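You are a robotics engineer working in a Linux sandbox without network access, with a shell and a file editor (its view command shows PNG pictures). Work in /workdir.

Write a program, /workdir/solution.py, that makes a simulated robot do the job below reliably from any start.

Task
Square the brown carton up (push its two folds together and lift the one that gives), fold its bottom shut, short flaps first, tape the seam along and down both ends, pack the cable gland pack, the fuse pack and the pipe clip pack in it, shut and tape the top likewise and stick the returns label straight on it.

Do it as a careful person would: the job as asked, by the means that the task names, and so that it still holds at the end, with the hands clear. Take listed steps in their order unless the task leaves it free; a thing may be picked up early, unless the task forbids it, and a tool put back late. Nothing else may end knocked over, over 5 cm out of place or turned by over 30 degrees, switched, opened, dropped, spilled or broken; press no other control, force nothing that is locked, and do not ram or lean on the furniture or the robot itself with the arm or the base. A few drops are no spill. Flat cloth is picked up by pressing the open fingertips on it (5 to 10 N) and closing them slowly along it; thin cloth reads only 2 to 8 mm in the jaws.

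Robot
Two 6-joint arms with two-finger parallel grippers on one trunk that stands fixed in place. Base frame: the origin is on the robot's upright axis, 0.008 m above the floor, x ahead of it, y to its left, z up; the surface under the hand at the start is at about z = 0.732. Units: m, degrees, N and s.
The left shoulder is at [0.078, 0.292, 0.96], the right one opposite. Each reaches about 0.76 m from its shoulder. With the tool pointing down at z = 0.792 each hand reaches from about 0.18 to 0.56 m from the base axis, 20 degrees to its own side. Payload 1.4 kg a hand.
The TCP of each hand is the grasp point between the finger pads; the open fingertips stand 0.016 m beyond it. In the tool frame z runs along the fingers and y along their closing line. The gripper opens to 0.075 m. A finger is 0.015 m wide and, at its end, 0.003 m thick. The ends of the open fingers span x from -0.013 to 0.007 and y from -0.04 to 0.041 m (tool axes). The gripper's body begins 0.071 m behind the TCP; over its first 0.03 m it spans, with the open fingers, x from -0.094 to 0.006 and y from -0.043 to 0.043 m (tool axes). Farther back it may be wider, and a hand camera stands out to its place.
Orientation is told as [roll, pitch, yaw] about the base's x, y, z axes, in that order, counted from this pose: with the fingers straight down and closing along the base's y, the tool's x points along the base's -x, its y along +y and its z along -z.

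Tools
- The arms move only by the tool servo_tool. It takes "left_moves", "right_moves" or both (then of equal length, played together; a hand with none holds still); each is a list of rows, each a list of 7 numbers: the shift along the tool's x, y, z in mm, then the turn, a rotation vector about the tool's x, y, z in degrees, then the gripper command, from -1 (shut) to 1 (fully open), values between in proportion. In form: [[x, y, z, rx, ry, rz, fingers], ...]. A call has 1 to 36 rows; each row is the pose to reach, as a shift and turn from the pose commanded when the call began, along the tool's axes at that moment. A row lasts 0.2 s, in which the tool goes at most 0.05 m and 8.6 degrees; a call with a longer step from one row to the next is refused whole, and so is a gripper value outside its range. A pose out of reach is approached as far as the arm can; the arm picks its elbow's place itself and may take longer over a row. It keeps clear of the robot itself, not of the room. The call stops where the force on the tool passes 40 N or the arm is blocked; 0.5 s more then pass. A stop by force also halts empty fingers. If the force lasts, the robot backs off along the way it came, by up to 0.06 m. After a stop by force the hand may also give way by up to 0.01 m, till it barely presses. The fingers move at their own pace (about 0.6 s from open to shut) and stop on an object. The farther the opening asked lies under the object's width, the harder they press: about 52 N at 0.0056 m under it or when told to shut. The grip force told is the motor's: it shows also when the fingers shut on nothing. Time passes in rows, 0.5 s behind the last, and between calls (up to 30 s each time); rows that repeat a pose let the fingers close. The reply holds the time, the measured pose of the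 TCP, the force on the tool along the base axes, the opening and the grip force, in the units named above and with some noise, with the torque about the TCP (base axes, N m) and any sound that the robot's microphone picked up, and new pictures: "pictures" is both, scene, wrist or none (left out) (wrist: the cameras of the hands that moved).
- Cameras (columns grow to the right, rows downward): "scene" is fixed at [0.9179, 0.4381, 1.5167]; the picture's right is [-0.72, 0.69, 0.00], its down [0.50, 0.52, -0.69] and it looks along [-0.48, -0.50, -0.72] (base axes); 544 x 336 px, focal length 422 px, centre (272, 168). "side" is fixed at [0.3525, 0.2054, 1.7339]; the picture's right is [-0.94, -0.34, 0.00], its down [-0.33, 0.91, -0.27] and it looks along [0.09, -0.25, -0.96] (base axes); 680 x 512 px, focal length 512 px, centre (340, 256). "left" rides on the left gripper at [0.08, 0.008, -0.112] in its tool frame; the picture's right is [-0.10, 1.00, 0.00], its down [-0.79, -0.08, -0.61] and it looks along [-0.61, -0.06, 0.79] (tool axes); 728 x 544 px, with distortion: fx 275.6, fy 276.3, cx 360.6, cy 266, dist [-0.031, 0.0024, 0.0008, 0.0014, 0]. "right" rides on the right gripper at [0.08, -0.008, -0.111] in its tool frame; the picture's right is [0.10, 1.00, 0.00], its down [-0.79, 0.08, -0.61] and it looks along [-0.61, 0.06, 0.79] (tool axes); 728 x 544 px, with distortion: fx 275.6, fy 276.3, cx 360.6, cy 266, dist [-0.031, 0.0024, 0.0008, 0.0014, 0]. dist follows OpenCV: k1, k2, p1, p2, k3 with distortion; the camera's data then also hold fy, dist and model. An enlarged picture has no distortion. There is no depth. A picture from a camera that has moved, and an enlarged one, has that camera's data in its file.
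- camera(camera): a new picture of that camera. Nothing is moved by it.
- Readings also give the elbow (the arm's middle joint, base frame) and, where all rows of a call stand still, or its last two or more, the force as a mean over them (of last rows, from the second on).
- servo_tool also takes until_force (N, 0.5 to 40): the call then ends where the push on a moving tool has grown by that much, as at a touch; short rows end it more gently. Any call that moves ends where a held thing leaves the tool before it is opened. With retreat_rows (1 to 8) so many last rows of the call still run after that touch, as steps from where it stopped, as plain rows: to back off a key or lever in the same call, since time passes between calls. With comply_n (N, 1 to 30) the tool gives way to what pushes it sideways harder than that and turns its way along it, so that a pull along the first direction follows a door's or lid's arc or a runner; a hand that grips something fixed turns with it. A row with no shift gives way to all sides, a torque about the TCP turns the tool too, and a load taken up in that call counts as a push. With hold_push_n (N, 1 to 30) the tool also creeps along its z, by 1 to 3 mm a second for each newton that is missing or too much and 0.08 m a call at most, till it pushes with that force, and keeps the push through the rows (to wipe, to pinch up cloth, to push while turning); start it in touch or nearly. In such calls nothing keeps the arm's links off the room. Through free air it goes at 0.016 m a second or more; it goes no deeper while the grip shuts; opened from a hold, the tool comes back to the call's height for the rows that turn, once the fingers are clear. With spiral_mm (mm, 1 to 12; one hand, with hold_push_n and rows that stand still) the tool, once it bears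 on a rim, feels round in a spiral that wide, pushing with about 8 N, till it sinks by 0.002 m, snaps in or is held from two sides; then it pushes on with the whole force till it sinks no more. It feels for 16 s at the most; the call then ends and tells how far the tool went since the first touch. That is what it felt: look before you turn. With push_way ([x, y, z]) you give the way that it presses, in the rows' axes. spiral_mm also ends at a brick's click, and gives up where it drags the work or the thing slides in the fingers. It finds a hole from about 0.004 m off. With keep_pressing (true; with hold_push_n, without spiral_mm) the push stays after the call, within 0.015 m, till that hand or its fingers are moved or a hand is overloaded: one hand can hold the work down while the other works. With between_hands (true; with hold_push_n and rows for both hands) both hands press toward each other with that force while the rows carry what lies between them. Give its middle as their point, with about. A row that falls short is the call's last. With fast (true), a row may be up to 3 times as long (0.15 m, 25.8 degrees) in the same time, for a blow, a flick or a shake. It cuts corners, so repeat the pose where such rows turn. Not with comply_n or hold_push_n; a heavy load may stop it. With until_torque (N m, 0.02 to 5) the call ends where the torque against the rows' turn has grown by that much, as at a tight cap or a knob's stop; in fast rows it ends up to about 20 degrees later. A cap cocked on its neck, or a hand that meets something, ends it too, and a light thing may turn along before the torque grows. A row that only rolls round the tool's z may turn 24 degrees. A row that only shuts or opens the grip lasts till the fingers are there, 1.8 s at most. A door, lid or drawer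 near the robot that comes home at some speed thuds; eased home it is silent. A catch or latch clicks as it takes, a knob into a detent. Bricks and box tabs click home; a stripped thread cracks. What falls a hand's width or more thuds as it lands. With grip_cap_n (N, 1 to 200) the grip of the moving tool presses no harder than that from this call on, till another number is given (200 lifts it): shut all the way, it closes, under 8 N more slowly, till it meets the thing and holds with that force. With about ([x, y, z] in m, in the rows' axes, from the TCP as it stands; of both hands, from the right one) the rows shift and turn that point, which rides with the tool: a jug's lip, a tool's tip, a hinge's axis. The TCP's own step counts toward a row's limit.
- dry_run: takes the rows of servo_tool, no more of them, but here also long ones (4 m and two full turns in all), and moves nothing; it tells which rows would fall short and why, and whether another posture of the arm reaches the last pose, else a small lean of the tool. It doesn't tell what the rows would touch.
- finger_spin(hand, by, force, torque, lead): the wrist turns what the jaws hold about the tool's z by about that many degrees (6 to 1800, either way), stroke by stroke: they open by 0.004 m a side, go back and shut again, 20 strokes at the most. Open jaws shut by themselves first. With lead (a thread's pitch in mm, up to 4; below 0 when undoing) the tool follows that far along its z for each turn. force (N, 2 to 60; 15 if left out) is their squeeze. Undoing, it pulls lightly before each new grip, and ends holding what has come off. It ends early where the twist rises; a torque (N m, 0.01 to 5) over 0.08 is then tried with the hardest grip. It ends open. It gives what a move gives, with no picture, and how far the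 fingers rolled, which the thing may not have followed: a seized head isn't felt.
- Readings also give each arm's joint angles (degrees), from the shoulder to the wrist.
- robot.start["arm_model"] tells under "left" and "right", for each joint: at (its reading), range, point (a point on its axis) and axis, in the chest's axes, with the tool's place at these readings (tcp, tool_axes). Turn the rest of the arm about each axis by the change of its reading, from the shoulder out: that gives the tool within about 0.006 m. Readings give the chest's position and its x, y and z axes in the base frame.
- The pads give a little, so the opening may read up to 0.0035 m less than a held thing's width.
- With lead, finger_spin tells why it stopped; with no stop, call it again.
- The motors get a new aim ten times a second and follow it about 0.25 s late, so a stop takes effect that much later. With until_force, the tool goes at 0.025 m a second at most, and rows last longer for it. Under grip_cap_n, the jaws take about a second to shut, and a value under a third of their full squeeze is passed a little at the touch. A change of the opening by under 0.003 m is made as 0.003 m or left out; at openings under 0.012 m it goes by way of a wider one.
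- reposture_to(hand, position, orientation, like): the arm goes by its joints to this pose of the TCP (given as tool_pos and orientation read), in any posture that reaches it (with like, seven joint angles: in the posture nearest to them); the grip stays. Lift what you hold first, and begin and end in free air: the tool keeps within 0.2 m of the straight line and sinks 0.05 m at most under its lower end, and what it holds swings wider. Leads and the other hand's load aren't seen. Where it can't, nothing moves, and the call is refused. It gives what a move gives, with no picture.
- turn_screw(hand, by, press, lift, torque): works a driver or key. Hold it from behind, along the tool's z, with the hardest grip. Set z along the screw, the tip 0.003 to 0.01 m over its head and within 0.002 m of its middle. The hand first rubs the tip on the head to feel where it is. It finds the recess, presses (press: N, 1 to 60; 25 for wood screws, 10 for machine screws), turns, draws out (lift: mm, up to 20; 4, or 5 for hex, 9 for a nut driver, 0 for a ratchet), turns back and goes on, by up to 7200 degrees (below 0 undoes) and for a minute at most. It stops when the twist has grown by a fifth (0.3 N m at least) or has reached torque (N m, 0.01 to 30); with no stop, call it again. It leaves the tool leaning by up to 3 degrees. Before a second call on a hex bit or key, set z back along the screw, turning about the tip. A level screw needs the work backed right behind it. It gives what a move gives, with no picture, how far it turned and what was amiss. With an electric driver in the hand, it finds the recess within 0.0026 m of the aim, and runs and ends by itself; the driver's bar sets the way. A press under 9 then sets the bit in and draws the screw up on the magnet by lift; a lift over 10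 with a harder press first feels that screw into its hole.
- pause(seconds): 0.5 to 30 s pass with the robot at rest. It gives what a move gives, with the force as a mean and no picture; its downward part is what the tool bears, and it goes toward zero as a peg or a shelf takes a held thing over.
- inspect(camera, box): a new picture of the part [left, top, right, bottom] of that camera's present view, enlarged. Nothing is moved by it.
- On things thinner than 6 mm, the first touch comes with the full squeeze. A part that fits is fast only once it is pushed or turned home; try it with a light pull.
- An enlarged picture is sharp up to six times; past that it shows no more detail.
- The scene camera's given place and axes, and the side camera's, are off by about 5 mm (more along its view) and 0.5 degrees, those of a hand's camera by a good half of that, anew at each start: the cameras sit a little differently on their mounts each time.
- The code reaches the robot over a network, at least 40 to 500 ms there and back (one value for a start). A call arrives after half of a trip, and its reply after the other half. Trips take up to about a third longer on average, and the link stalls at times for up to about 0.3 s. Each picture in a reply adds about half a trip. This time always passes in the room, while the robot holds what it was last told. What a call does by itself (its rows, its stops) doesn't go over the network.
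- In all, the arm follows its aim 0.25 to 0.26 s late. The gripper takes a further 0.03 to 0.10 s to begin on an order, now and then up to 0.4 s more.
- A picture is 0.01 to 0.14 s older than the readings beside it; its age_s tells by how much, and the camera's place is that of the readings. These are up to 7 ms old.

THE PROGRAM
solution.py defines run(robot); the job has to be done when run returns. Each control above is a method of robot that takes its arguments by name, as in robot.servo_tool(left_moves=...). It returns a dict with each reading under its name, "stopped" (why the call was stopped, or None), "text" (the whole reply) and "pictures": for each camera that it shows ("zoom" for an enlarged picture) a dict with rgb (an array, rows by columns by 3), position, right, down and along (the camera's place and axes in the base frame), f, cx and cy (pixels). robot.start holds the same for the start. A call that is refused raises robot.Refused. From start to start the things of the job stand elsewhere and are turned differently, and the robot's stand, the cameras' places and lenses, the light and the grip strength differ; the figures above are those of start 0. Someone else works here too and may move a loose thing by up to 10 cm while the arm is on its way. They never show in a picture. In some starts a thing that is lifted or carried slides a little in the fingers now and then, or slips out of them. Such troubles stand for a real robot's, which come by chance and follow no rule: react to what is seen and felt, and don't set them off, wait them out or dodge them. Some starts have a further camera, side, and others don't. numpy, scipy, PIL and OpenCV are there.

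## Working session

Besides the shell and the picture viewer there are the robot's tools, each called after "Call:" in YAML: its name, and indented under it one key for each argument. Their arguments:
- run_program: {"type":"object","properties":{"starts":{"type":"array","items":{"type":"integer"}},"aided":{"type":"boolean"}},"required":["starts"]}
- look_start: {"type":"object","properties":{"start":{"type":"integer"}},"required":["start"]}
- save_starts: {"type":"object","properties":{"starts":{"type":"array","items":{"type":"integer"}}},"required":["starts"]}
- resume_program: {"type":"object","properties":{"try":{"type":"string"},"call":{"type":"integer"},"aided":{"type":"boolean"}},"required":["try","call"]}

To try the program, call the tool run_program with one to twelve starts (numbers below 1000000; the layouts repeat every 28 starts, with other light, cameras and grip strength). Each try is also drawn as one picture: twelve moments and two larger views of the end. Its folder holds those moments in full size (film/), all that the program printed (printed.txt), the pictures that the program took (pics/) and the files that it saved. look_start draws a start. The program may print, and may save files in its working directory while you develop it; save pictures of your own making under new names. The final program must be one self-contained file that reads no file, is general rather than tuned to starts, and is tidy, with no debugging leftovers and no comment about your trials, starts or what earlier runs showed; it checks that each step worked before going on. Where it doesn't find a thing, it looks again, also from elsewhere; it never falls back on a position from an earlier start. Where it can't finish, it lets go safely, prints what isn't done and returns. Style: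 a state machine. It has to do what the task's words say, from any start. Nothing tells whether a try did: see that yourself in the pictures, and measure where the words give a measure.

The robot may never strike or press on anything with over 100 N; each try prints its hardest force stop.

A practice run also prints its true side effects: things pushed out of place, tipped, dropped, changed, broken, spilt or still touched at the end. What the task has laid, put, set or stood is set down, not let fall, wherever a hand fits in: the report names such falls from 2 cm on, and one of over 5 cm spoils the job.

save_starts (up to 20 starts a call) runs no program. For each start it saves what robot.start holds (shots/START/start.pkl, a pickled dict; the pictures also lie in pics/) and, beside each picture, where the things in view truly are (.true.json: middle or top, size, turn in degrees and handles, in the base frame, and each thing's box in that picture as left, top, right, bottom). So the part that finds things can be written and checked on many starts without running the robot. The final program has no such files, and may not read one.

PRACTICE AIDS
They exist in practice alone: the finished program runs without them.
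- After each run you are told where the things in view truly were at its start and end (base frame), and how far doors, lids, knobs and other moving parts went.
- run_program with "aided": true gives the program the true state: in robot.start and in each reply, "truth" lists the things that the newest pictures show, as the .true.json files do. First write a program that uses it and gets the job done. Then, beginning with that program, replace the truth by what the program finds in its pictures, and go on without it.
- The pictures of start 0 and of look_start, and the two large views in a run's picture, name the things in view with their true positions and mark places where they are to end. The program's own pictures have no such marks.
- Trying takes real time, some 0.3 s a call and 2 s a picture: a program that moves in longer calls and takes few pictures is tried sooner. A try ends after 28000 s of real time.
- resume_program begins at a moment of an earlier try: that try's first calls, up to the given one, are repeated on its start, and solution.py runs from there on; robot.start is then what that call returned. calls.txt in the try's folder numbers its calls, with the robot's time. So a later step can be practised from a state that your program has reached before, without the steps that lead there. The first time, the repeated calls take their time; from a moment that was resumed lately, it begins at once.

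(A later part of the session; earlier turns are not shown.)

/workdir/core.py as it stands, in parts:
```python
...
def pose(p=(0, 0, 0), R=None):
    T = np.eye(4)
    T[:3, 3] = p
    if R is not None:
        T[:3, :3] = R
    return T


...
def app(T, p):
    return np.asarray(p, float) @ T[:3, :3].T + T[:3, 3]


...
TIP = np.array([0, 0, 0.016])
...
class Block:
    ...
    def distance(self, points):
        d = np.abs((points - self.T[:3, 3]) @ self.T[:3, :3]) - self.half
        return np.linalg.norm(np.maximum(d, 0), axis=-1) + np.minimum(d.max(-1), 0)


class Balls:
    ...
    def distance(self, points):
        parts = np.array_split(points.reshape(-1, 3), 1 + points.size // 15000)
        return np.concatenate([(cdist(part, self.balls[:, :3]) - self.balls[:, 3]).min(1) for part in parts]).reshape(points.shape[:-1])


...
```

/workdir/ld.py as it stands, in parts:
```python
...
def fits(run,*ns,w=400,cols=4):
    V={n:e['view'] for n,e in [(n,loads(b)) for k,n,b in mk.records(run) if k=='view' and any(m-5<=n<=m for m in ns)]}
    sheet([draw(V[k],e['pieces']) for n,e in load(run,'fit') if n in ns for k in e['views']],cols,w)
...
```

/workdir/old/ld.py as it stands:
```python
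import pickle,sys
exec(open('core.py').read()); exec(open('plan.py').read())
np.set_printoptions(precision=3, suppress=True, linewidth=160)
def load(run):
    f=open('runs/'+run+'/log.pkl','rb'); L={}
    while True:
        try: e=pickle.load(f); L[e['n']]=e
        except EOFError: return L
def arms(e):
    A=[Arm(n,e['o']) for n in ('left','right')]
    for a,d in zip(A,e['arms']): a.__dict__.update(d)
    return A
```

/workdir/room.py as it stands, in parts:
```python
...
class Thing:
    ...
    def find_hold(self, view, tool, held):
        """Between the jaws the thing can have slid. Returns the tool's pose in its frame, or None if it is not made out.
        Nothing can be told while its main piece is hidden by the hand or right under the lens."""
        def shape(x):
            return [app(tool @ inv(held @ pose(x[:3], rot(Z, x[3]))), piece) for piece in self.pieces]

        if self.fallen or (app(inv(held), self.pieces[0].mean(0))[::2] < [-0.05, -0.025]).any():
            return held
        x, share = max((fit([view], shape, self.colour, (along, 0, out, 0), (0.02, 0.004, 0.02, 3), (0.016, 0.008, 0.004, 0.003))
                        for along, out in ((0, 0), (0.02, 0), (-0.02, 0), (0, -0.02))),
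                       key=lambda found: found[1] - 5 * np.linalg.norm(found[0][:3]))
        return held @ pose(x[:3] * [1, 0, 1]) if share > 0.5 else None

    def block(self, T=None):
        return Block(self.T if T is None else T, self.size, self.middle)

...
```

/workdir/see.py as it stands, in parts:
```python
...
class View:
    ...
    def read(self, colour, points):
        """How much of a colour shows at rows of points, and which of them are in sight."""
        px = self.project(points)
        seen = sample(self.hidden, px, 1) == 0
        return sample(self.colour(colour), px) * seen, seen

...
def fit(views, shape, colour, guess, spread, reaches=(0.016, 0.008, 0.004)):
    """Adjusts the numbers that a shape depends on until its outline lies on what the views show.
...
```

View /workdir/v/m.png

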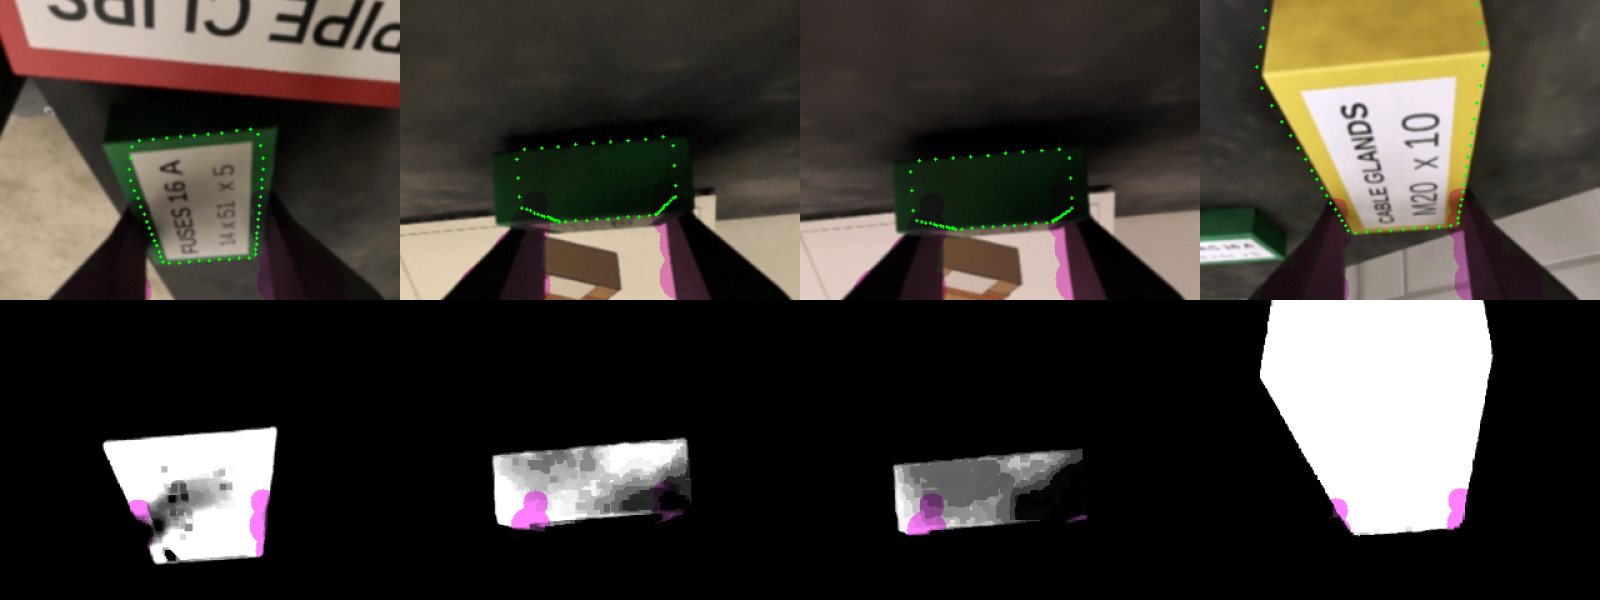

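```bash
cd /workdir && python3 - <<'EOF'
s=open('room.py').read()
a=s.index("        x, share = max((fit([view], shape, self.colour, (along"); b=s.index("    def block(self")
s=s[:a]+'''        fits = [fit([view], shape, self.colour, (along, 0, out, 0), (0.02, 0.004, 0.02, 3), (0.016, 0.008, 0.004, 0.003))
                for along, out in ((0, 0), (0.02, 0), (-0.02, 0), (0, -0.02))]
        fits.sort(key=lambda found: 5 * np.linalg.norm(found[0][:3]) - found[1])
        holds = [held @ pose(x[:3] * [1, 0, 1]) for x, share in fits if share > 0.5]
        return next((T for T in holds if self.block(pose()).distance(app(T, [TIP, TIP / 2])).min() < -0.003), None)

'''+s[b:]
open('room.py','w').write(s)
EOF
timeout 550 python3 th.py 189_start503 174_start449 174_start454 185_start486 189_start505 189_start500; W=150 S='s/ # .*//' ./lg 189_503 326 345 " settle " | cut -c1-130;  W=200 ./lg 189_503 452 480 " settle " | cut -c1-180
```

```text
189_start503 35 129f t1 11,-0,-21>False | 145f t2 10,-0,-24>False | 160f t0 10,0,-20>False | 176f t2 14,0,-26>5,-0,-4 | 190f t1 14,0,-17>6,0,1 | 205f t1 12,0,-20>-10,0,2 | 222f t0 12,0,-17>5,0,-1 | 249f t1 15,0,-17>7,-0,1 | 267f t1 14,-0,-16>7,0,2 | 285f t1 15,-0,-19>7,0,0 | 303f t1 15,-0,-16>8,0,2 | 318f t1 15,-0,-18>7,-0,-0
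174_start449 22 474f t1 11,0,-24>11,-0,-24 | 493f t1 12,0,-26>11,-0,-23 | 510f t2 9,0,-26>-1,0,-3 | 527f t2 10,0,-24>10,-0,-23
174_start454 29 714p t7 -0,0,-14>-0,-0,-14 | 730p t6 -0,0,-13>-0,0,-13 | 749p t7 -2,0,-14>-2,-0,-14
185_start486 13 486p t56 15,0,3>15,0,3
189_start505 22 505f t1 12,0,-21>12,0,-21
189_start500 21 412c t0 -11,0,-17>-11,-0,-17
~ 326 fuse pack True 4 share 0.89 ('503,86', 71) ('503,83,753', 71.0)
  327 travel l 511,105,804 e 1,-1,1 F 1,-0,-0 g 75
  329 travel l 506,91,790 e 1,-0,1 F -0,-0,-1 g 75
  330 fetch l 499,74,743 e 1,-0,1 F 0,-1,-3 g 75
  331 grip l 498,75,739 e -1,0,-2 F -0,-0,-2 g 53
  332 fetch l 496,77,759 e -3,2,-4 F 0,-0,2 g 53
~ 333 hold ('-9,0,2', '0,0,0', '499,85,758') ('501,85,768', 1)
!STOP 334 stopped in row 7 (left hand): the held thing left the tool; the commanded pose is now the measured one
!SETBACK 335 an arm has been stopped ['arrange:2143', 'put_aside:2064', 'put:2003', 'travel:468', 'go:456', 'move:403', 'play:2900
arrange: an arm has been stopped
  336 come_away l 565,71,879 e 3,-1,5 F 0,-0,-1 g 0 | r 305,-301,1025 e -3,-1,3 F -0,-0,1 g 0
  338 travel l 305,300,1023 e -2,0,1 F -0,0,-1 g 0
  340 travel r 305,-301,1025 e -3,-1,3 F -0,0,1 g 0
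  341 travel l 403,198,996 e 2,0,-1 F 0,-1,1 g 0
~ 342 fuse pack False 1 share 0.53 False ('535,60,753', 98.0) 0,0,100 0
  343 travel l 502,133,874 e 2,0,-1 F 1,-1,-1 g 0
~ 344 fuse pack False 2 share 0.53 False ('535,60,753', 98.0) 0,0,100 0
  345 travel l 540,41,932 e 4,1,0 F -0,-0,1 g 0
~ 452 tape gun True 4 share 0.93 ('463,-461', 49) ('439,-490,772', 50.0)
= 452 fold_short_flaps 629s wall 90  @518,-80,870 y-41 t90
~ 456 carton 0.77431906614786 4 tape 0.00 519,-79,867 y-41.4 c90 2,0,1,0
  457 travel l 445,28,1008 e -1,2,-3 F 1,-1,-2 g 50
  458 travel r 580,-157,1001 e -2,0,1 F -0,-0,-1 g 50
~ 462 carton 0.6921965317919075 4 tape 0.00 519,-79,867 y-41.5 c91 2,0,1,0
  463 fold_short_flaps l 456,-1,981 e 1,1,-1 F 1,-1,-3 g 50 | r 595,-136,972 e -1,-1,1 F 1,1,-2 g 50
  464 fold_short_flaps l 454,-2,979 e -3,2,-3 F 0,-0,-1 g 50 | r 595,-135,972 e 0,-2,1 F 1,1,-2 g 50
  465 fold_short_flaps l 464,-10,982 e 1,-0,1 F 1,-1,-1 g 50 | r 589,-128,966 e 1,-0,-5 F -1,1,0 g 50
  466 fold_short_flaps l 469,-14,981 e -1,1,1 F 2,-3,-2 g 50 | r 580,-124,966 e -2,-2,-5 F -3,2,0 g 50
  467 fold_short_flaps l 476,-20,978 e -0,2,0 F 4,-4,-4 g 50 | r 577,-121,965 e 2,-5,-3 F -3,3,-0 g 50
  468 fold_short_flaps l 481,-27,971 e -1,-0,-3 F 3,-4,-3 g 50 | r 573,-116,963 e 4,-5,-1 F -4,3,-1 g 50
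  469 fold_short_flaps l 485,-30,967 e -3,1,-2 F 4,-4,-4 g 50 | r 569,-111,962 e 6,-5,3 F -4,4,-2 g 50
  470 fold_short_flaps l 489,-34,961 e -4,2,-2 F 4,-4,-5 g 50 | r 562,-102,954 e 4,-1,3 F -4,3,-2 g 50
  471 fold_short_flaps l 493,-37,952 e -3,2,-1 F 4,-4,-6 g 47 | r 558,-100,950 e 4,-1,6 F -3,4,-6 g 48
  472 fold_short_flaps l 495,-40,940 e 1,0,-2 F 3,-3,-5 g 35 | r 554,-98,935 e -1,2,1 F -3,3,-5 g 35
  473 fold_short_flaps l 495,-41,930 e 4,-1,0 F 1,-1,-3 g 22 | r 556,-99,933 e -2,3,8 F -0,2,-5 g 24
  474 fold_short_flaps l 496,-40,925 e 9,-2,8 F -0,-1,-3 g 10 | r 564,-99,942 e 2,7,27 F 2,2,-9 g 14
  475 fold_short_flaps l 493,-39,917 e 11,-3,13 F -2,-0,-4 g 0 | r 567,-99,940 e 2,12,36 F 4,1,-13 g 13
!SETBACK 475 a short flap does not follow ['fold_short_flaps:2355']
fold_short_flaps: a short flap does not follow
  476 come_away l 493,-40,917 e 10,-3,13 F -2,-1,-4 g 0 | r 568,-98,940 e 2,12,36 F 3,1,-11 g 13
  477 retrace l 493,-39,917 e 10,-3,13 F -2,-1,-4 g 0 | r 568,-98,940 e 2,12,36 F 3,1,-11 g 13
  478 retrace l 490,-43,923 e 3,-4,6 F -1,-0,-3 g 10 | r 559,-96,919 e -3,10,4 F 1,-0,-4 g 10
  479 retrace l 491,-43,934 e -0,-3,5 F -1,-0,-2 g 23 | r 557,-94,918 e -1,9,-7 F 0,-0,-2 g 22
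  480 retrace l 491,-42,942 e -4,-1,0 F -1,-0,-1 g 35 | r 555,-92,926 e -0,8,-9 F -0,-0,-1 g 35
```

```bash
cd /workdir && ls && wc -l core.py plan.py see.py room.py step?.py job?.py dev.py && cat mk.py
```

```text
__pycache__
bad0.pkl
bad1.pkl
cal.pkl
cal2.py
cal3.py
chk.py
core.py
da
dev.py
dry.py
drystub.py
e.py
ends.py
g.py
g1.py
g2.py
g3.py
gd.py
gr.py
gt.py
gt1.py
gun
guns.pkl
gv.py
holds.pkl
holds2.pkl
job0.py
job1.py
job2.py
job3.py
job4.py
job5.py
job9.py
last
last.sh
lay.pkl
lay.py
lay2.py
lay_old.pkl
ld.py
lg
log.pkl
log.txt
lt
map1.py
map2.py
maps.py
meas.pkl
mk.py
mont.py
mt.py
old
p1.py
pics
pk.py
plan.py
q.py
rg
rips
rl.py
room.py
rooms.pkl
runs
see.py
sf.py
shots
show.sh
slips.py
sm
solution.py
sq.py
st.py
start0
step1.py
step2.py
step3.py
step4.py
step5.py
sub.py
t.py
t1.py
t2.py
t2b.py
t2c.py
t3.py
t4.py
t5.py
t503.py
t506.py
t6.py
t7.py
t8.py
t9.py
th.py
tn.py
tn2.py
top.py
tr.py
tz.py
v
ver.py
ver2.py
viz.py
wm.py
works.pkl
x1.py
x2.py
x2a.py
x3.py
x4.py
x5.py
x6.py
   494 core.py
   150 plan.py
   266 see.py
   380 room.py
   253 step1.py
   106 step2.py
    97 step3.py
    49 step4.py
    32 step5.py
   318 job0.py
   210 job1.py
    93 job2.py
   138 job3.py
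    81 job4.py
    76 job5.py
   124 job9.py
   115 dev.py
  2982 total
"""mk.py [until=state,..] [try state[#k]] [as=state] [extra.py ..] | final"""
import sys,pickle,glob,re
def source():
    s=''.join(open(f).read() for f in ['core.py','plan.py','see.py','room.py']+sorted(glob.glob('step?.py'))+sorted(glob.glob('job?.py')))
    return s.replace('STEPS',re.findall(r'^class (\w+)',s.split('class Job(')[0],re.M)[-1])
def records(run):
    f=open('runs/'+run+'/log.pkl','rb')
    while True:
        try: yield pickle.load(f)
        except EOFError: return
if __name__=='__main__':
    A=sys.argv[1:]
    if A==['final']: open('solution.py','w').write(source().replace('self.enter(state)','state()').replace('    def enter(self, state):\n        return state()\n\n','')); sys.exit()
    kw=dict(a.split('=') for a in A if '=' in a); rest=[a for a in A if '=' not in a and not a.endswith('.py')]; res=None
    if rest:
        ns=[int(l.split()[1]) for l in open('runs/%s/log.txt'%rest[0]) if l.startswith('= ') and l.split()[2]==rest[1].split('#')[0]]
        n=ns[int((rest[1]+'#0').split('#')[1])]; res={'n':n,'state':[b for k,m,b in records(rest[0]) if k=='state' and m==n and rest[1].split('#')[0].encode() in b][0],'as':kw.get('as')}; print('resume',rest[0],n)
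        if 'at' in kw: res['n']=int(kw['at']); res['arms']=[b for k,m,b in records(rest[0]) if k=='move' and m<=res['n']][-1]
    open('solution.py','w').write(source()+'\nRESUME=%r\nUNTIL=%r\n'%(res,kw.get('until','').split(','))+''.join(open(f).read() for f in ['dev.py']+[a for a in A if a.endswith('.py')]))
```

```bash
cd /workdir && (timeout 560 ./da all 2>&1 | tail -40); wc -c core.py plan.py see.py room.py step?.py job?.py
```

```text
0 ;1 ;2 ;3 ;4 ;5 ;6 ;7 ;8 st0:6.3 ;9 ;10 ;11 ;12 ;13 ;14 ;15 ;16 ;17 st0:3.0 ;18 ;19 ;20 ;21 ;22 ;23 ;24 ;25 ;26 ;27 slide1 ;31 ;55 slide1 ;57 ;66 ;69 st0:3.6 asidep2;71 st0:4.5 ;90 st0:5.0 st1:3.4;290 ;294 ;304 st0:3.2 ;
 22176 core.py
  6954 plan.py
 13957 see.py
 21134 room.py
 16122 step1.py
  5735 step2.py
  5971 step3.py
  2569 step4.py
  1802 step5.py
 16443 job0.py
 10954 job1.py
  5625 job2.py
  6865 job3.py
  4063 job4.py
  3533 job5.py
  5563 job9.py
149466 total
```

```bash
cd /workdir && cat room.py
```

```text
# ---------------------------------------------------------------- the things on the table

def disc(radius, middle):
    return np.array([(radius * cos(a), radius * sin(a), 0) for a in range(0, 360, 18)]) + middle


class Thing:
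    """Something that stands on the table: the pieces of it that show a colour, the box that encloses it,
    and the stretch of table and the turns in which it is looked for."""

    def __init__(self, name, colour, pieces, size, middle, region, yaws, load=None):
        self.name, self.colour, self.pieces, self.region, self.yaws = name, colour, pieces, region, yaws
        self.size, self.middle, self.load = np.array(size), np.array([*middle, size[2] / 2]), load
        self.T = self.held = self.holder = None
        self.fallen = False

    def trouble(self, what):
        """The setback for a thing that is not as expected. If it is one that gets carried, it may have fallen over."""
        self.fallen = self.load is not None and self.T is not None
        return Setback('the %s %s' % (self.name, what))

    def burden(self, arm, held):
        """Tells an arm that it holds the thing, with the tool at this pose in the thing's frame."""
        H, load, self.holder = inv(held), self.load, arm.name
        arm.carry(load.weight, app(H, load.middle), app(H, load.contact), np.column_stack([app(H, load.balls[:, :3]), load.balls[:, 3]]))
        return arm

    def find_hold(self, view, tool, held):
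        """Between the jaws the thing can have slid. Returns the tool's pose in its frame, or None if it is not made out.
        Nothing can be told while its main piece is hidden by the hand or right under the lens."""
        def shape(x):
            return [app(tool @ inv(held @ pose(x[:3], rot(Z, x[3]))), piece) for piece in self.pieces]

        if self.fallen or (app(inv(held), self.pieces[0].mean(0))[::2] < [-0.05, -0.025]).any():
            return held
        fits = [fit([view], shape, self.colour, (along, 0, out, 0), (0.02, 0.004, 0.02, 3), (0.016, 0.008, 0.004, 0.003))
                for along, out in ((0, 0), (0.02, 0), (-0.02, 0), (0, -0.02))]
        fits.sort(key=lambda found: 5 * np.linalg.norm(found[0][:3]) - found[1])
        holds = [held @ pose(x[:3] * [1, 0, 1]) for x, share in fits if share > 0.5]
        return next((T for T in holds if self.block(pose()).distance(app(T, [TIP, TIP / 2])).min() < -0.003), None)

    def block(self, T=None):
        return Block(self.T if T is None else T, self.size, self.middle)

    def refine(self, views, z, guess, play=0.003):
        """Fits the thing to the views, with some play in its height. That counts in full only if more than one piece is seen."""
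        x, share = fit(views, lambda x: [app(place(x, x[3]), piece) for piece in self.pieces], self.colour, [*guess, z], (0.02, 0.02, 10, play))
        T = place(x, x[3])
        seen = sorted(sum(len(view.edges([app(T, piece)], self.colour, 0.004)[0]) for view in views) for piece in self.pieces)
        return share * min(1, seen[-2:][0] / 15), T

    def candidates(self, views, z, region):
        corners = np.concatenate(self.pieces)
        extent = np.sqrt(np.ptp(corners[:, 0]) * np.ptp(corners[:, 1]))
        step = 0.02 if extent > 0.2 else 0.008
        spots = patches(views, self.colour, *region, z + min(0.08, 0.9 * corners[:, 2].max()), extent)
        radius = 5 * step + np.linalg.norm(self.middle[:2]) * 1.5
        return sorted((search(views, self.pieces, self.colour, np.array([*spot[:2], z]), radius, step, self.yaws)
                       for spot in spots), key=lambda found: -found[0])

    def find(self, views, z, enough=0.55):
        """Looks for the thing where it was last, then anywhere. Returns whether it was found."""
        if self.fallen:
            return len(views) > 2 and self.find_fallen(views, z)
        tries = []
        if self.T is not None:
            tries.append(self.refine(views, z, spot_of(self.T)))
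        if not tries or tries[0][0] < 0.8:
            tries += [self.refine(views, z, x) for _, x in self.candidates(views, z, self.region)[:1]]
        share, T = max(tries, key=lambda found: found[0], default=(0, None))
        if share > enough:
            self.T = pose((*T[:2, 3], z), T[:3, :3])
        return share > enough

    def find_fallen(self, views, z):
        score, T = max(self.fallen_poses(views, z), key=lambda found: found[0], default=(0, None))
        if score > 0.4:
            self.T = T
        return score > 0.4

    def fallen_poses(self, views, z):
        """Poses in which the thing may rest on one of its faces, anywhere on the table, and how well they suit the views."""
        for R in (rot(X, 0), rot(X, 90), rot(Y, 90)):
            part, corners = copy(self), self.pieces[0] @ R.T
            posture = pose(-np.r_[corners.mean(0)[:2], corners[:, 2].min()], R)
            part.pieces = [app(posture, self.pieces[0])]
            for _, x in part.candidates(views, z, WHOLE_TABLE):
                share, T = part.refine(views, z, x, 0.005)
                yield share, place(spot_of(T), z) @ posture


def ajar(corner):
    """The pieces of the carton as it opens, in the frame of the flat one."""
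    return carton_pieces(pose((0.075 * (cos(corner) - 1), 0, BOARD + 0.075 * sin(corner)), rot(X, 90)), corner=corner)


class Blank(Thing):
    """The carton before it is squared. An attempt at that may leave it ajar."""
    corner = FLAT

    def gauge(self, views):
        def shape(x):
            return [app(place(x, self.T[2, 3]), piece) for piece in ajar(x[3])]

        x, share = max((fit(views, shape, self.colour, [*spot_of(self.T), corner], (0.02, 0.02, 10, 15), (0.03, 0.015, 0.006, 0.004))
                        for corner in (FLAT, 25, 50, 80)), key=lambda found: found[1])
        if share > 0.55:
            self.T, self.corner = place(x, self.T[2, 3]), FLAT if x[3] < 8 else x[3]
            self.pieces, self.size[2] = ajar(self.corner), 2 * BOARD + WIDTH * sin(self.corner)
            self.middle[2] = self.size[2] / 2


def on_edge(turn, height=0.061):
    return pose(height * Z, rot(X, -90) @ rot(Z, turn))


class Gun(Thing):
    """The tape gun also rests on its hub, or on edge in three ways. More rarely it is propped up by something."""

    def fallen_poses(self, views, z):
        postures = [pose(), pose(0.057 * Z, rot(Y, -3) @ rot(X, 180)), on_edge(-22), on_edge(51, 0.059), on_edge(187, 0.053)]
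        postures += [on_edge(turn) for turn in range(-12, 45, 9)]
        postures = [shifted(T, app(T, ROLL.mean(0)) * [-1, -1, 0]) for T in postures]
        shown, step = [paints(view) for view in views], np.array([0.02, 0.02, 10])

        def unlike(x, posture):
            """How little the blue and the tape in the pictures coincide with where they would show."""
            T = place(x * step, z) @ posture
            counts = sum(apart(view.T, T)[0] ** 2 * np.bincount((4 * painted(view, T) + image).ravel(), minlength=16)
                         for view, image in zip(views, shown)).reshape(4, 4)[1:, 1:]
            both = counts.diagonal()
            return 1 - np.sqrt(np.prod((both + 0.1)[:2] / (counts.sum(0) + counts.sum(1) - both + 8)[:2]))

        def refined(x, posture):
            best = minimize(unlike, x, posture, 'Nelder-Mead', tol=0.03, options={'initial_simplex': x + np.eye(4, 3)})
            return 1 - best.fun, best.x, posture

        spots = [spot for colour in ('tape', 'blue') for spot in patches(views, colour, *WHOLE_TABLE, z + 0.055, 0.1)]
        guesses = [[*spot[:2], yaw] / step for spot in spots for yaw in range(0, 360, 15)]
        found = [refined(x, posture) for posture in postures[:5] for x in sorted(guesses, key=lambda x: unlike(x, posture))[:2]]
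        for _, x, _ in sorted(found, key=lambda one: -one[0])[:1]:
            found += [refined(x, posture) for posture in postures]
        return [(score, place(x * step, z) @ posture) for score, x, posture in found]


def paints(view):
    """A small picture of the gun's colours. Paler brown may be glare on the tape or card before it, and is left blank."""
    masks = [view.hidden > 0] + [view.colour(name) > 0.4 for name in ('blue', 'tape', 'brown')]
    return np.select(masks, [0, BLUE, TAPE, 0], PLAIN)[::3, ::3]


def painted(view, T):
    """A small picture of what would show of the gun at a pose, and of its surroundings."""
    image, eye = np.zeros_like(view.hidden[::3, ::3]), app(inv(T), view.T[:3, 3]) - ROLL.mean(0)
    for corners, paint, _ in GUN_PARTS[:1] + sorted(GUN_PARTS[1:], key=lambda part: part[2] @ eye):
        cv2.fillConvexPoly(image, cv2.convexHull(np.int32(view.project(app(T, corners)) * 8 / 3)), paint, shift=3)
    return image


LEFT_PART, MIDDLE_PART = ((0.05, -0.3), (0.9, 0.7)), ((0.2, -0.45), (0.72, 0.25))
RIGHT_PART, BACK_PART = ((-0.05, -0.85), (0.85, -0.1)), ((0.4, -0.6), (1.0, 0.45))
WHOLE_TABLE = (0, -0.85), (0.9, 0.7)
TABLE, LABEL_HEIGHT = 1.38, 0.0755
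HUB, HANDLE = disc(0.0365, (-0.001, 0.009, 0.054)), cuboid((0.126, 0.02, 0.029), (-0.125, -0.02, 0.03))
ROLL = disc(0.046, (0, 0.009, 0.029))
SLANT = pose(R=rot(X, -29.5))
TAPE_STRIPS = [(out, np.linspace(0.114 * out - 0.041 * Z, 0.114 * out - 0.017 * Z, 6)) for out in (X, -X)]
TAPE_STRIPS.append((-Z, np.linspace((-0.09, 0, -0.054), (0.09, 0, -0.054), 12)))
ROLLER = np.array([0.105, -0.0555, 0.029])

# The space round the gun and its parts: their corners, their paint, and the side from which they cover the others.
BLUE, TAPE, PLAIN = 1, 2, 3
GUN_PARTS = [(cuboid((0.42, 0.22, 0.14), (-0.03, 0, 0.029)), PLAIN, None),
             (np.array([(-0.082, -0.035, 0), (-0.082, 0.021, 0), (0.03, 0.021, 0), (0.112, -0.058, 0)]), PLAIN, -20 * Z),
             (HUB - 0.05 * Z, BLUE, -10 * Z), (HUB, BLUE, 10 * Z), (HANDLE, BLUE, -X)]
GUN_PARTS += [(np.vstack([outline - 0.024 * Z, outline + 0.024 * Z]), TAPE, 0 * X)
              for outline in (disc(0.053, ROLL.mean(0)), disc(0.01, ROLLER), np.array([(0.045, 0.037, 0.029), ROLLER - 0.012 * X]))]

# What matters in carrying a thing: its weight and middle, its working point, balls that enclose it, its width
# between the jaws, how wide they open and how hard they grip for it, and how far it may lie off in them.
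Load = namedtuple('Load', 'weight middle contact balls width gap force slack')
GUN = Load(4.3, [0, -0.01, 0.029], ROLLER,
           np.array([(0.03 * cos(a), 0.009 + 0.03 * sin(a), 0.029, 0.031) for a in range(0, 360, 60)]
                    + [(0.07, -0.04, 0.029, 0.028), (0.092, -0.05, 0.015, 0.016), (0.092, -0.05, 0.043, 0.016)]
                    + [(x, -0.02, 0.029, 0.018) for x in (-0.08, -0.11, -0.14, -0.17)]), 0.022, 0.05, 200, 0.009)


def pack_load(size):
    radius = size[2] / 2
    balls = [(x, y, radius, radius) for x in np.linspace(-1, 1, 4) * (size[0] / 2 - 0.7 * radius)
             for y in np.array([-1, 1]) * (size[1] / 2 - 0.7 * radius)]
    return Load(1.0, radius * Z, radius * Z, np.array(balls), size[1], OPEN, 25, 0.012)


class Room:
    """The table and what stands on it."""

    def __init__(self):
        self.z, self.edge = 0.74, None
        self.flat = Blank('carton', 'brown', ajar(FLAT), (0.37, 0.25, 0.013), (0, 0), MIDDLE_PART, range(-180, 0, 10))
        self.gun = Gun('tape gun', 'blue', [HUB, HANDLE], (0.307, 0.125, 0.058), (-0.038, -0.003),
                       RIGHT_PART, range(-90, 91, 9), GUN)
        self.label = Thing('returns label', 'white', [cuboid((0.076, 0.114, 0.0002), (0, 0, LABEL_HEIGHT))],
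                           (0.12, 0.118, 0.075), (0, 0.026), LEFT_PART, range(-180, 0, 10))
        self.leaflet = Thing('leaflet', 'white', [app(SLANT, cuboid((0.42, 0.002, 0.303), (0, 0, 0.1515)))],
                             (0.42, 0.193, 0.265), (0, 0.0965), BACK_PART, range(-160, -39, 5))
        self.packs = [Thing(name, colour, [cuboid(size, (0, 0, size[2] / 2))], size, (0, 0), LEFT_PART, range(0, 180, 12), pack_load(size))
                      for name, colour, size in (('cable gland pack', 'yellow', (0.1, 0.054, 0.04)),
                                                 ('pipe clip pack', 'red', (0.095, 0.05, 0.038)),
                                                 ('fuse pack', 'green', (0.078, 0.054, 0.02)))]

    def around(self, *without):
        """What the arms have to keep clear of, apart from the carton."""
        blocks = [Block(pose((0.5, 0, self.z - 0.1)), (2, 3, 0.2)),
                  Block(self.leaflet.T @ SLANT, (0.42, 0.1, 0.31), (0, 0.05, 0.155))]
        if self.label not in without:
            blocks.append(Block(self.label.T, (0.076, 0.114, 0.002), (0, 0, LABEL_HEIGHT)))
        loose = [thing for thing in [self.gun] + self.packs if thing not in without and thing.T is not None and thing.held is None]
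        return blocks + [thing.block() for thing in [self.label] + loose]

    def find_edge(self, views):
        """Finds the table's front edge and its left end, as a frame midway on that edge whose x points onto the table."""
        spots = grid((0, -0.7), (1.4, 1.0), 0.005, self.z)
        light, seen = np.moveaxis([view.read('light', spots) for view in views], 1, 0)
        light = np.ma.median(np.ma.masked_array(light, seen == 0), 0).filled(np.nan).astype(np.float32)
        for thing in (self.flat, self.leaflet):
            light[thing.block().distance(spots) < 0.01] = np.nan

        def darkening(T, low, high):
            lines = grid(low, high, 0.005, 0)
            outer, inner = (sample(light, (app(T, lines + d * X) - spots[0, 0]) / 0.005, np.nan) for d in (-0.01, 0.01))
            score = np.nansum(np.clip(outer - inner, -0.04, 0.04), 0)
            return score.max(), T @ pose(lines[0, score.argmax(), 0] * X)

        front = max((darkening(pose(self.flat.T[:3, 3], rot(Z, heading(self.leaflet.T[:, 1]) + turn)), (-0.3, -0.4), (-0.09, 0.6))
                     for turn in range(-22, 23)), key=lambda found: found[0])[1]
        corner = darkening(front @ pose(R=rot(Z, -90)), (-0.8, 0.05), (-0.62, 0.65))[1]
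        self.edge = corner @ pose(TABLE / 2 * X, rot(Z, 90))

    def inset(self, points):
        """How far points are from the table's front edge and ends."""
        x, y, _ = np.moveaxis(app(inv(self.edge), points), -1, 0)
        return np.minimum(x, TABLE / 2 - np.abs(y))


class Carton:
    """The opened carton: its frame, the angle at its corners and the angles of its upper and lower flaps. From
    being lifted until it is seen again, there are other poses in which it may have come to rest. Likewise its
    flaps may have sprung up after a setback."""

    def __init__(self, B, corner=90.0, upper=OPENED, lower=OPENED):
        self.B, self.corner, self.upper, self.lower = B, corner, upper, lower
        self.others, self.sprung = [], False

    def pieces(self):
        return carton_pieces(self.B, self.upper, self.lower, self.corner)

    def ends(self):
        """How far down and up it extends in its own frame."""
        return [sign * (0.0525 + 0.074 * max(0, cos(min(angles)))) for sign, angles in ((-1, self.lower), (1, self.upper))]

    def with_flaps(self, angles):
        """The angles of the upper flaps, with some of them changed."""
        return [angles.get(side, angle) for side, angle in enumerate(self.upper)]

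    def upper_end(self):
        return 'top' if self.lower == SHUT else 'bottom'

    def squeeze(self):
        """The force with which it is held between two hands: less while it is an open tube."""
        return 10 if self.lower == SHUT else 7

    def at(self, B):
        return Carton(B, self.corner, self.upper, self.lower)

    def postures(self, T):
        """The four ways in which it can rest at a place of the table with its seam level."""
        corners = cuboid((0, 0.158, np.ptp(self.ends())))
        return [T @ pose(-(corners @ R[2]).min() * Z, R) @ pose(-np.mean(self.ends()) * Z) for R in (rot(X, 90 * k) for k in range(4))]

    def lags(self, views, pivot):
        """Whether it is seen to hang far short of its pose, turned about an axle along its seam."""
        def shape(x):
            return self.at(self.B @ pose(pivot, rot(X, x[2])) @ pose(np.r_[0, x[:2]] - pivot)).pieces()

        fits = [fit(views, shape, 'brown', [0, 0, lag], [0.015, 0.015, 15], (0.024, 0.012, 0.006)) for lag in (0, 25, 50, 75)]
        x, share = max(fits, key=lambda found: found[1] - 5 * np.hypot(*found[0][:2]))
        return x[2] > 35 and share > 0.3

    def agreement(self, views):
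        """How well the bottom's tape shows where it should. The outline alone is much the same either way up."""
        contrasts = []
        for view, (out, strip) in product(views, TAPE_STRIPS):
            if self.lower == SHUT and unit(app(inv(self.B), view.T[:3, 3]) - strip.mean(0)) @ out > 0.25:
                orange, seen = view.read('orange', app(self.B, [strip + y * Y for y in (-0.048, 0, 0.048)]))
                contrasts += list((orange[1] - orange[::2].max(0))[seen.all(0)])
        return max(0, sum(contrasts)) / (len(contrasts) + 6)

    def blocks(self):
        """One block round the carton and its flaps."""
        foot, top = self.ends()
        top = max(top, 0.115 * self.sprung)
        return [Block(self.B, (0.228 + WIDTH * abs(cos(self.corner)), 0.008 + WIDTH * sin(self.corner), top - foot), (top + foot) / 2 * Z)]

    def find(self, views, loose):
        """Fits the carton to the views, near where it was or else up to a hand's width from there. Returns the
        share of its outline that agrees, or 0 if that is too small."""
        loose = list(loose)

        def state(x):
            upper = np.array(self.upper, float)
            upper[loose] = x[4:]
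            return pose((*x[:2], self.B[2, 3]), rot(Z, x[2]) @ self.B[:3, :3]), upper, self.lower, x[3]

        def refined(x):
            return fit(views, lambda x: carton_pieces(*state(x)), 'brown', [*x, self.corner, *np.array(self.upper)[loose]],
                       [0.02, 0.02, 10, 6] + [12] * len(loose), (0.024, 0.012, 0.006, 0.004))

        x, share = refined([*self.B[:2, 3], 0])
        if share < 0.75:
            pieces = [piece - self.B[:3, 3] for piece in self.pieces()]
            other = refined(search(views, pieces, 'brown', self.B[:3, 3], 0.12, 0.015, range(-35, 36, 7))[1])
            x, share = max((x, share), other, key=lambda found: found[1])
        if share > 0.55:
            self.B, self.upper, _, self.corner = state(x)
        return share * (share > 0.55)


# ---------------------------------------------------------------- calibration

def nudge(x):
    return pose(x[:3], Rotation.from_rotvec(x[3:], degrees=True).as_matrix())


Shot = namedtuple('Shot', 'camera tool view')


def calibrate(shots, pieces, guess):
    """Finds the errors of the arms and of the camera mounts under which all shots show the flat carton in
    one place. Returns them with that place (x, y, yaw, z), and corrects the shots' views."""
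    signs, cameras = {'left': 1, 'right': -1}, sorted({shot.camera for shot in shots})
    spread = np.array([1, 1, 1, 2, 2, 2, 0.004, 0.004, 0.004] * 2 + [0.003, 0.003, 0.004, 0.4, 0.4, 0.4] * len(cameras)
                      + [0.05, 0.05, 10, 0.01])
    x = start = np.r_[np.zeros(len(spread) - 4), guess]
    seats = np.array([inv(shot.tool) @ shot.view.T for shot in shots])
    taken = {name: [shot.camera == name for shot in shots] for name in signs}
    joints = {name: ik(signs[name], np.array([shot.tool for shot in shots])[taken[name]])[0] for name in signs}

    def unpack(x):
        errors = {name: (v[:6], v[6:]) for name, v in zip(signs, x[:18].reshape(2, 9))}
        mounts = {camera: nudge(v) for camera, v in zip(cameras, x[18:-4].reshape(-1, 6))}
        tools = np.tile(pose(), (len(shots), 1, 1))
        for name, (offset, shift) in errors.items():
            tools[taken[name]] = pose(shift) @ fk(signs[name], joints[name] + offset)[0]
        poses = tools @ seats @ [mounts[shot.camera] for shot in shots]
        return errors, mounts, poses, app(place(x[-4:], x[-1]), pieces)

    def match(view, placed, reaches):
        def shape(v):
            return app(view.T @ nudge(v) @ inv(view.T), placed)

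        v, share = fit([view], shape, 'brown', np.zeros(6), [0.02] * 3 + [6] * 3, reaches)
        rays, ends, _ = view.edges(shape(v), 'brown', 0.004)
        good = (np.abs(misses(view.T, np.concatenate(shape(v)), rays, ends)) < 0.002) & (share > 0.6)
        return rays[good], ends[good]

    def off(x):
        poses, placed = unpack(x)[2:]
        return np.concatenate([misses(T, np.concatenate(placed), *seen) for T, seen in zip(poses, found)])

    for reaches in ((0.04, 0.02, 0.008, 0.004), (0.01, 0.004)):
        found = [match(shot.view, unpack(x)[3], reaches) for shot in shots]
        x = least_squares(lambda x: np.r_[np.arcsinh(off(x) / 0.005), (x - start) / spread], x, x_scale=spread, max_nfev=15).x
        for shot, T in zip(shots, unpack(x)[2]):
            shot.view.T = T
    if np.mean([len(rays) > 0 for rays, _ in found]) < 0.75 or np.percentile(np.abs(off(x)), 90) > 0.004:
        raise Setback('the pictures do not agree on where the carton lies')
    return *unpack(x)[:2], x[-4:]
```

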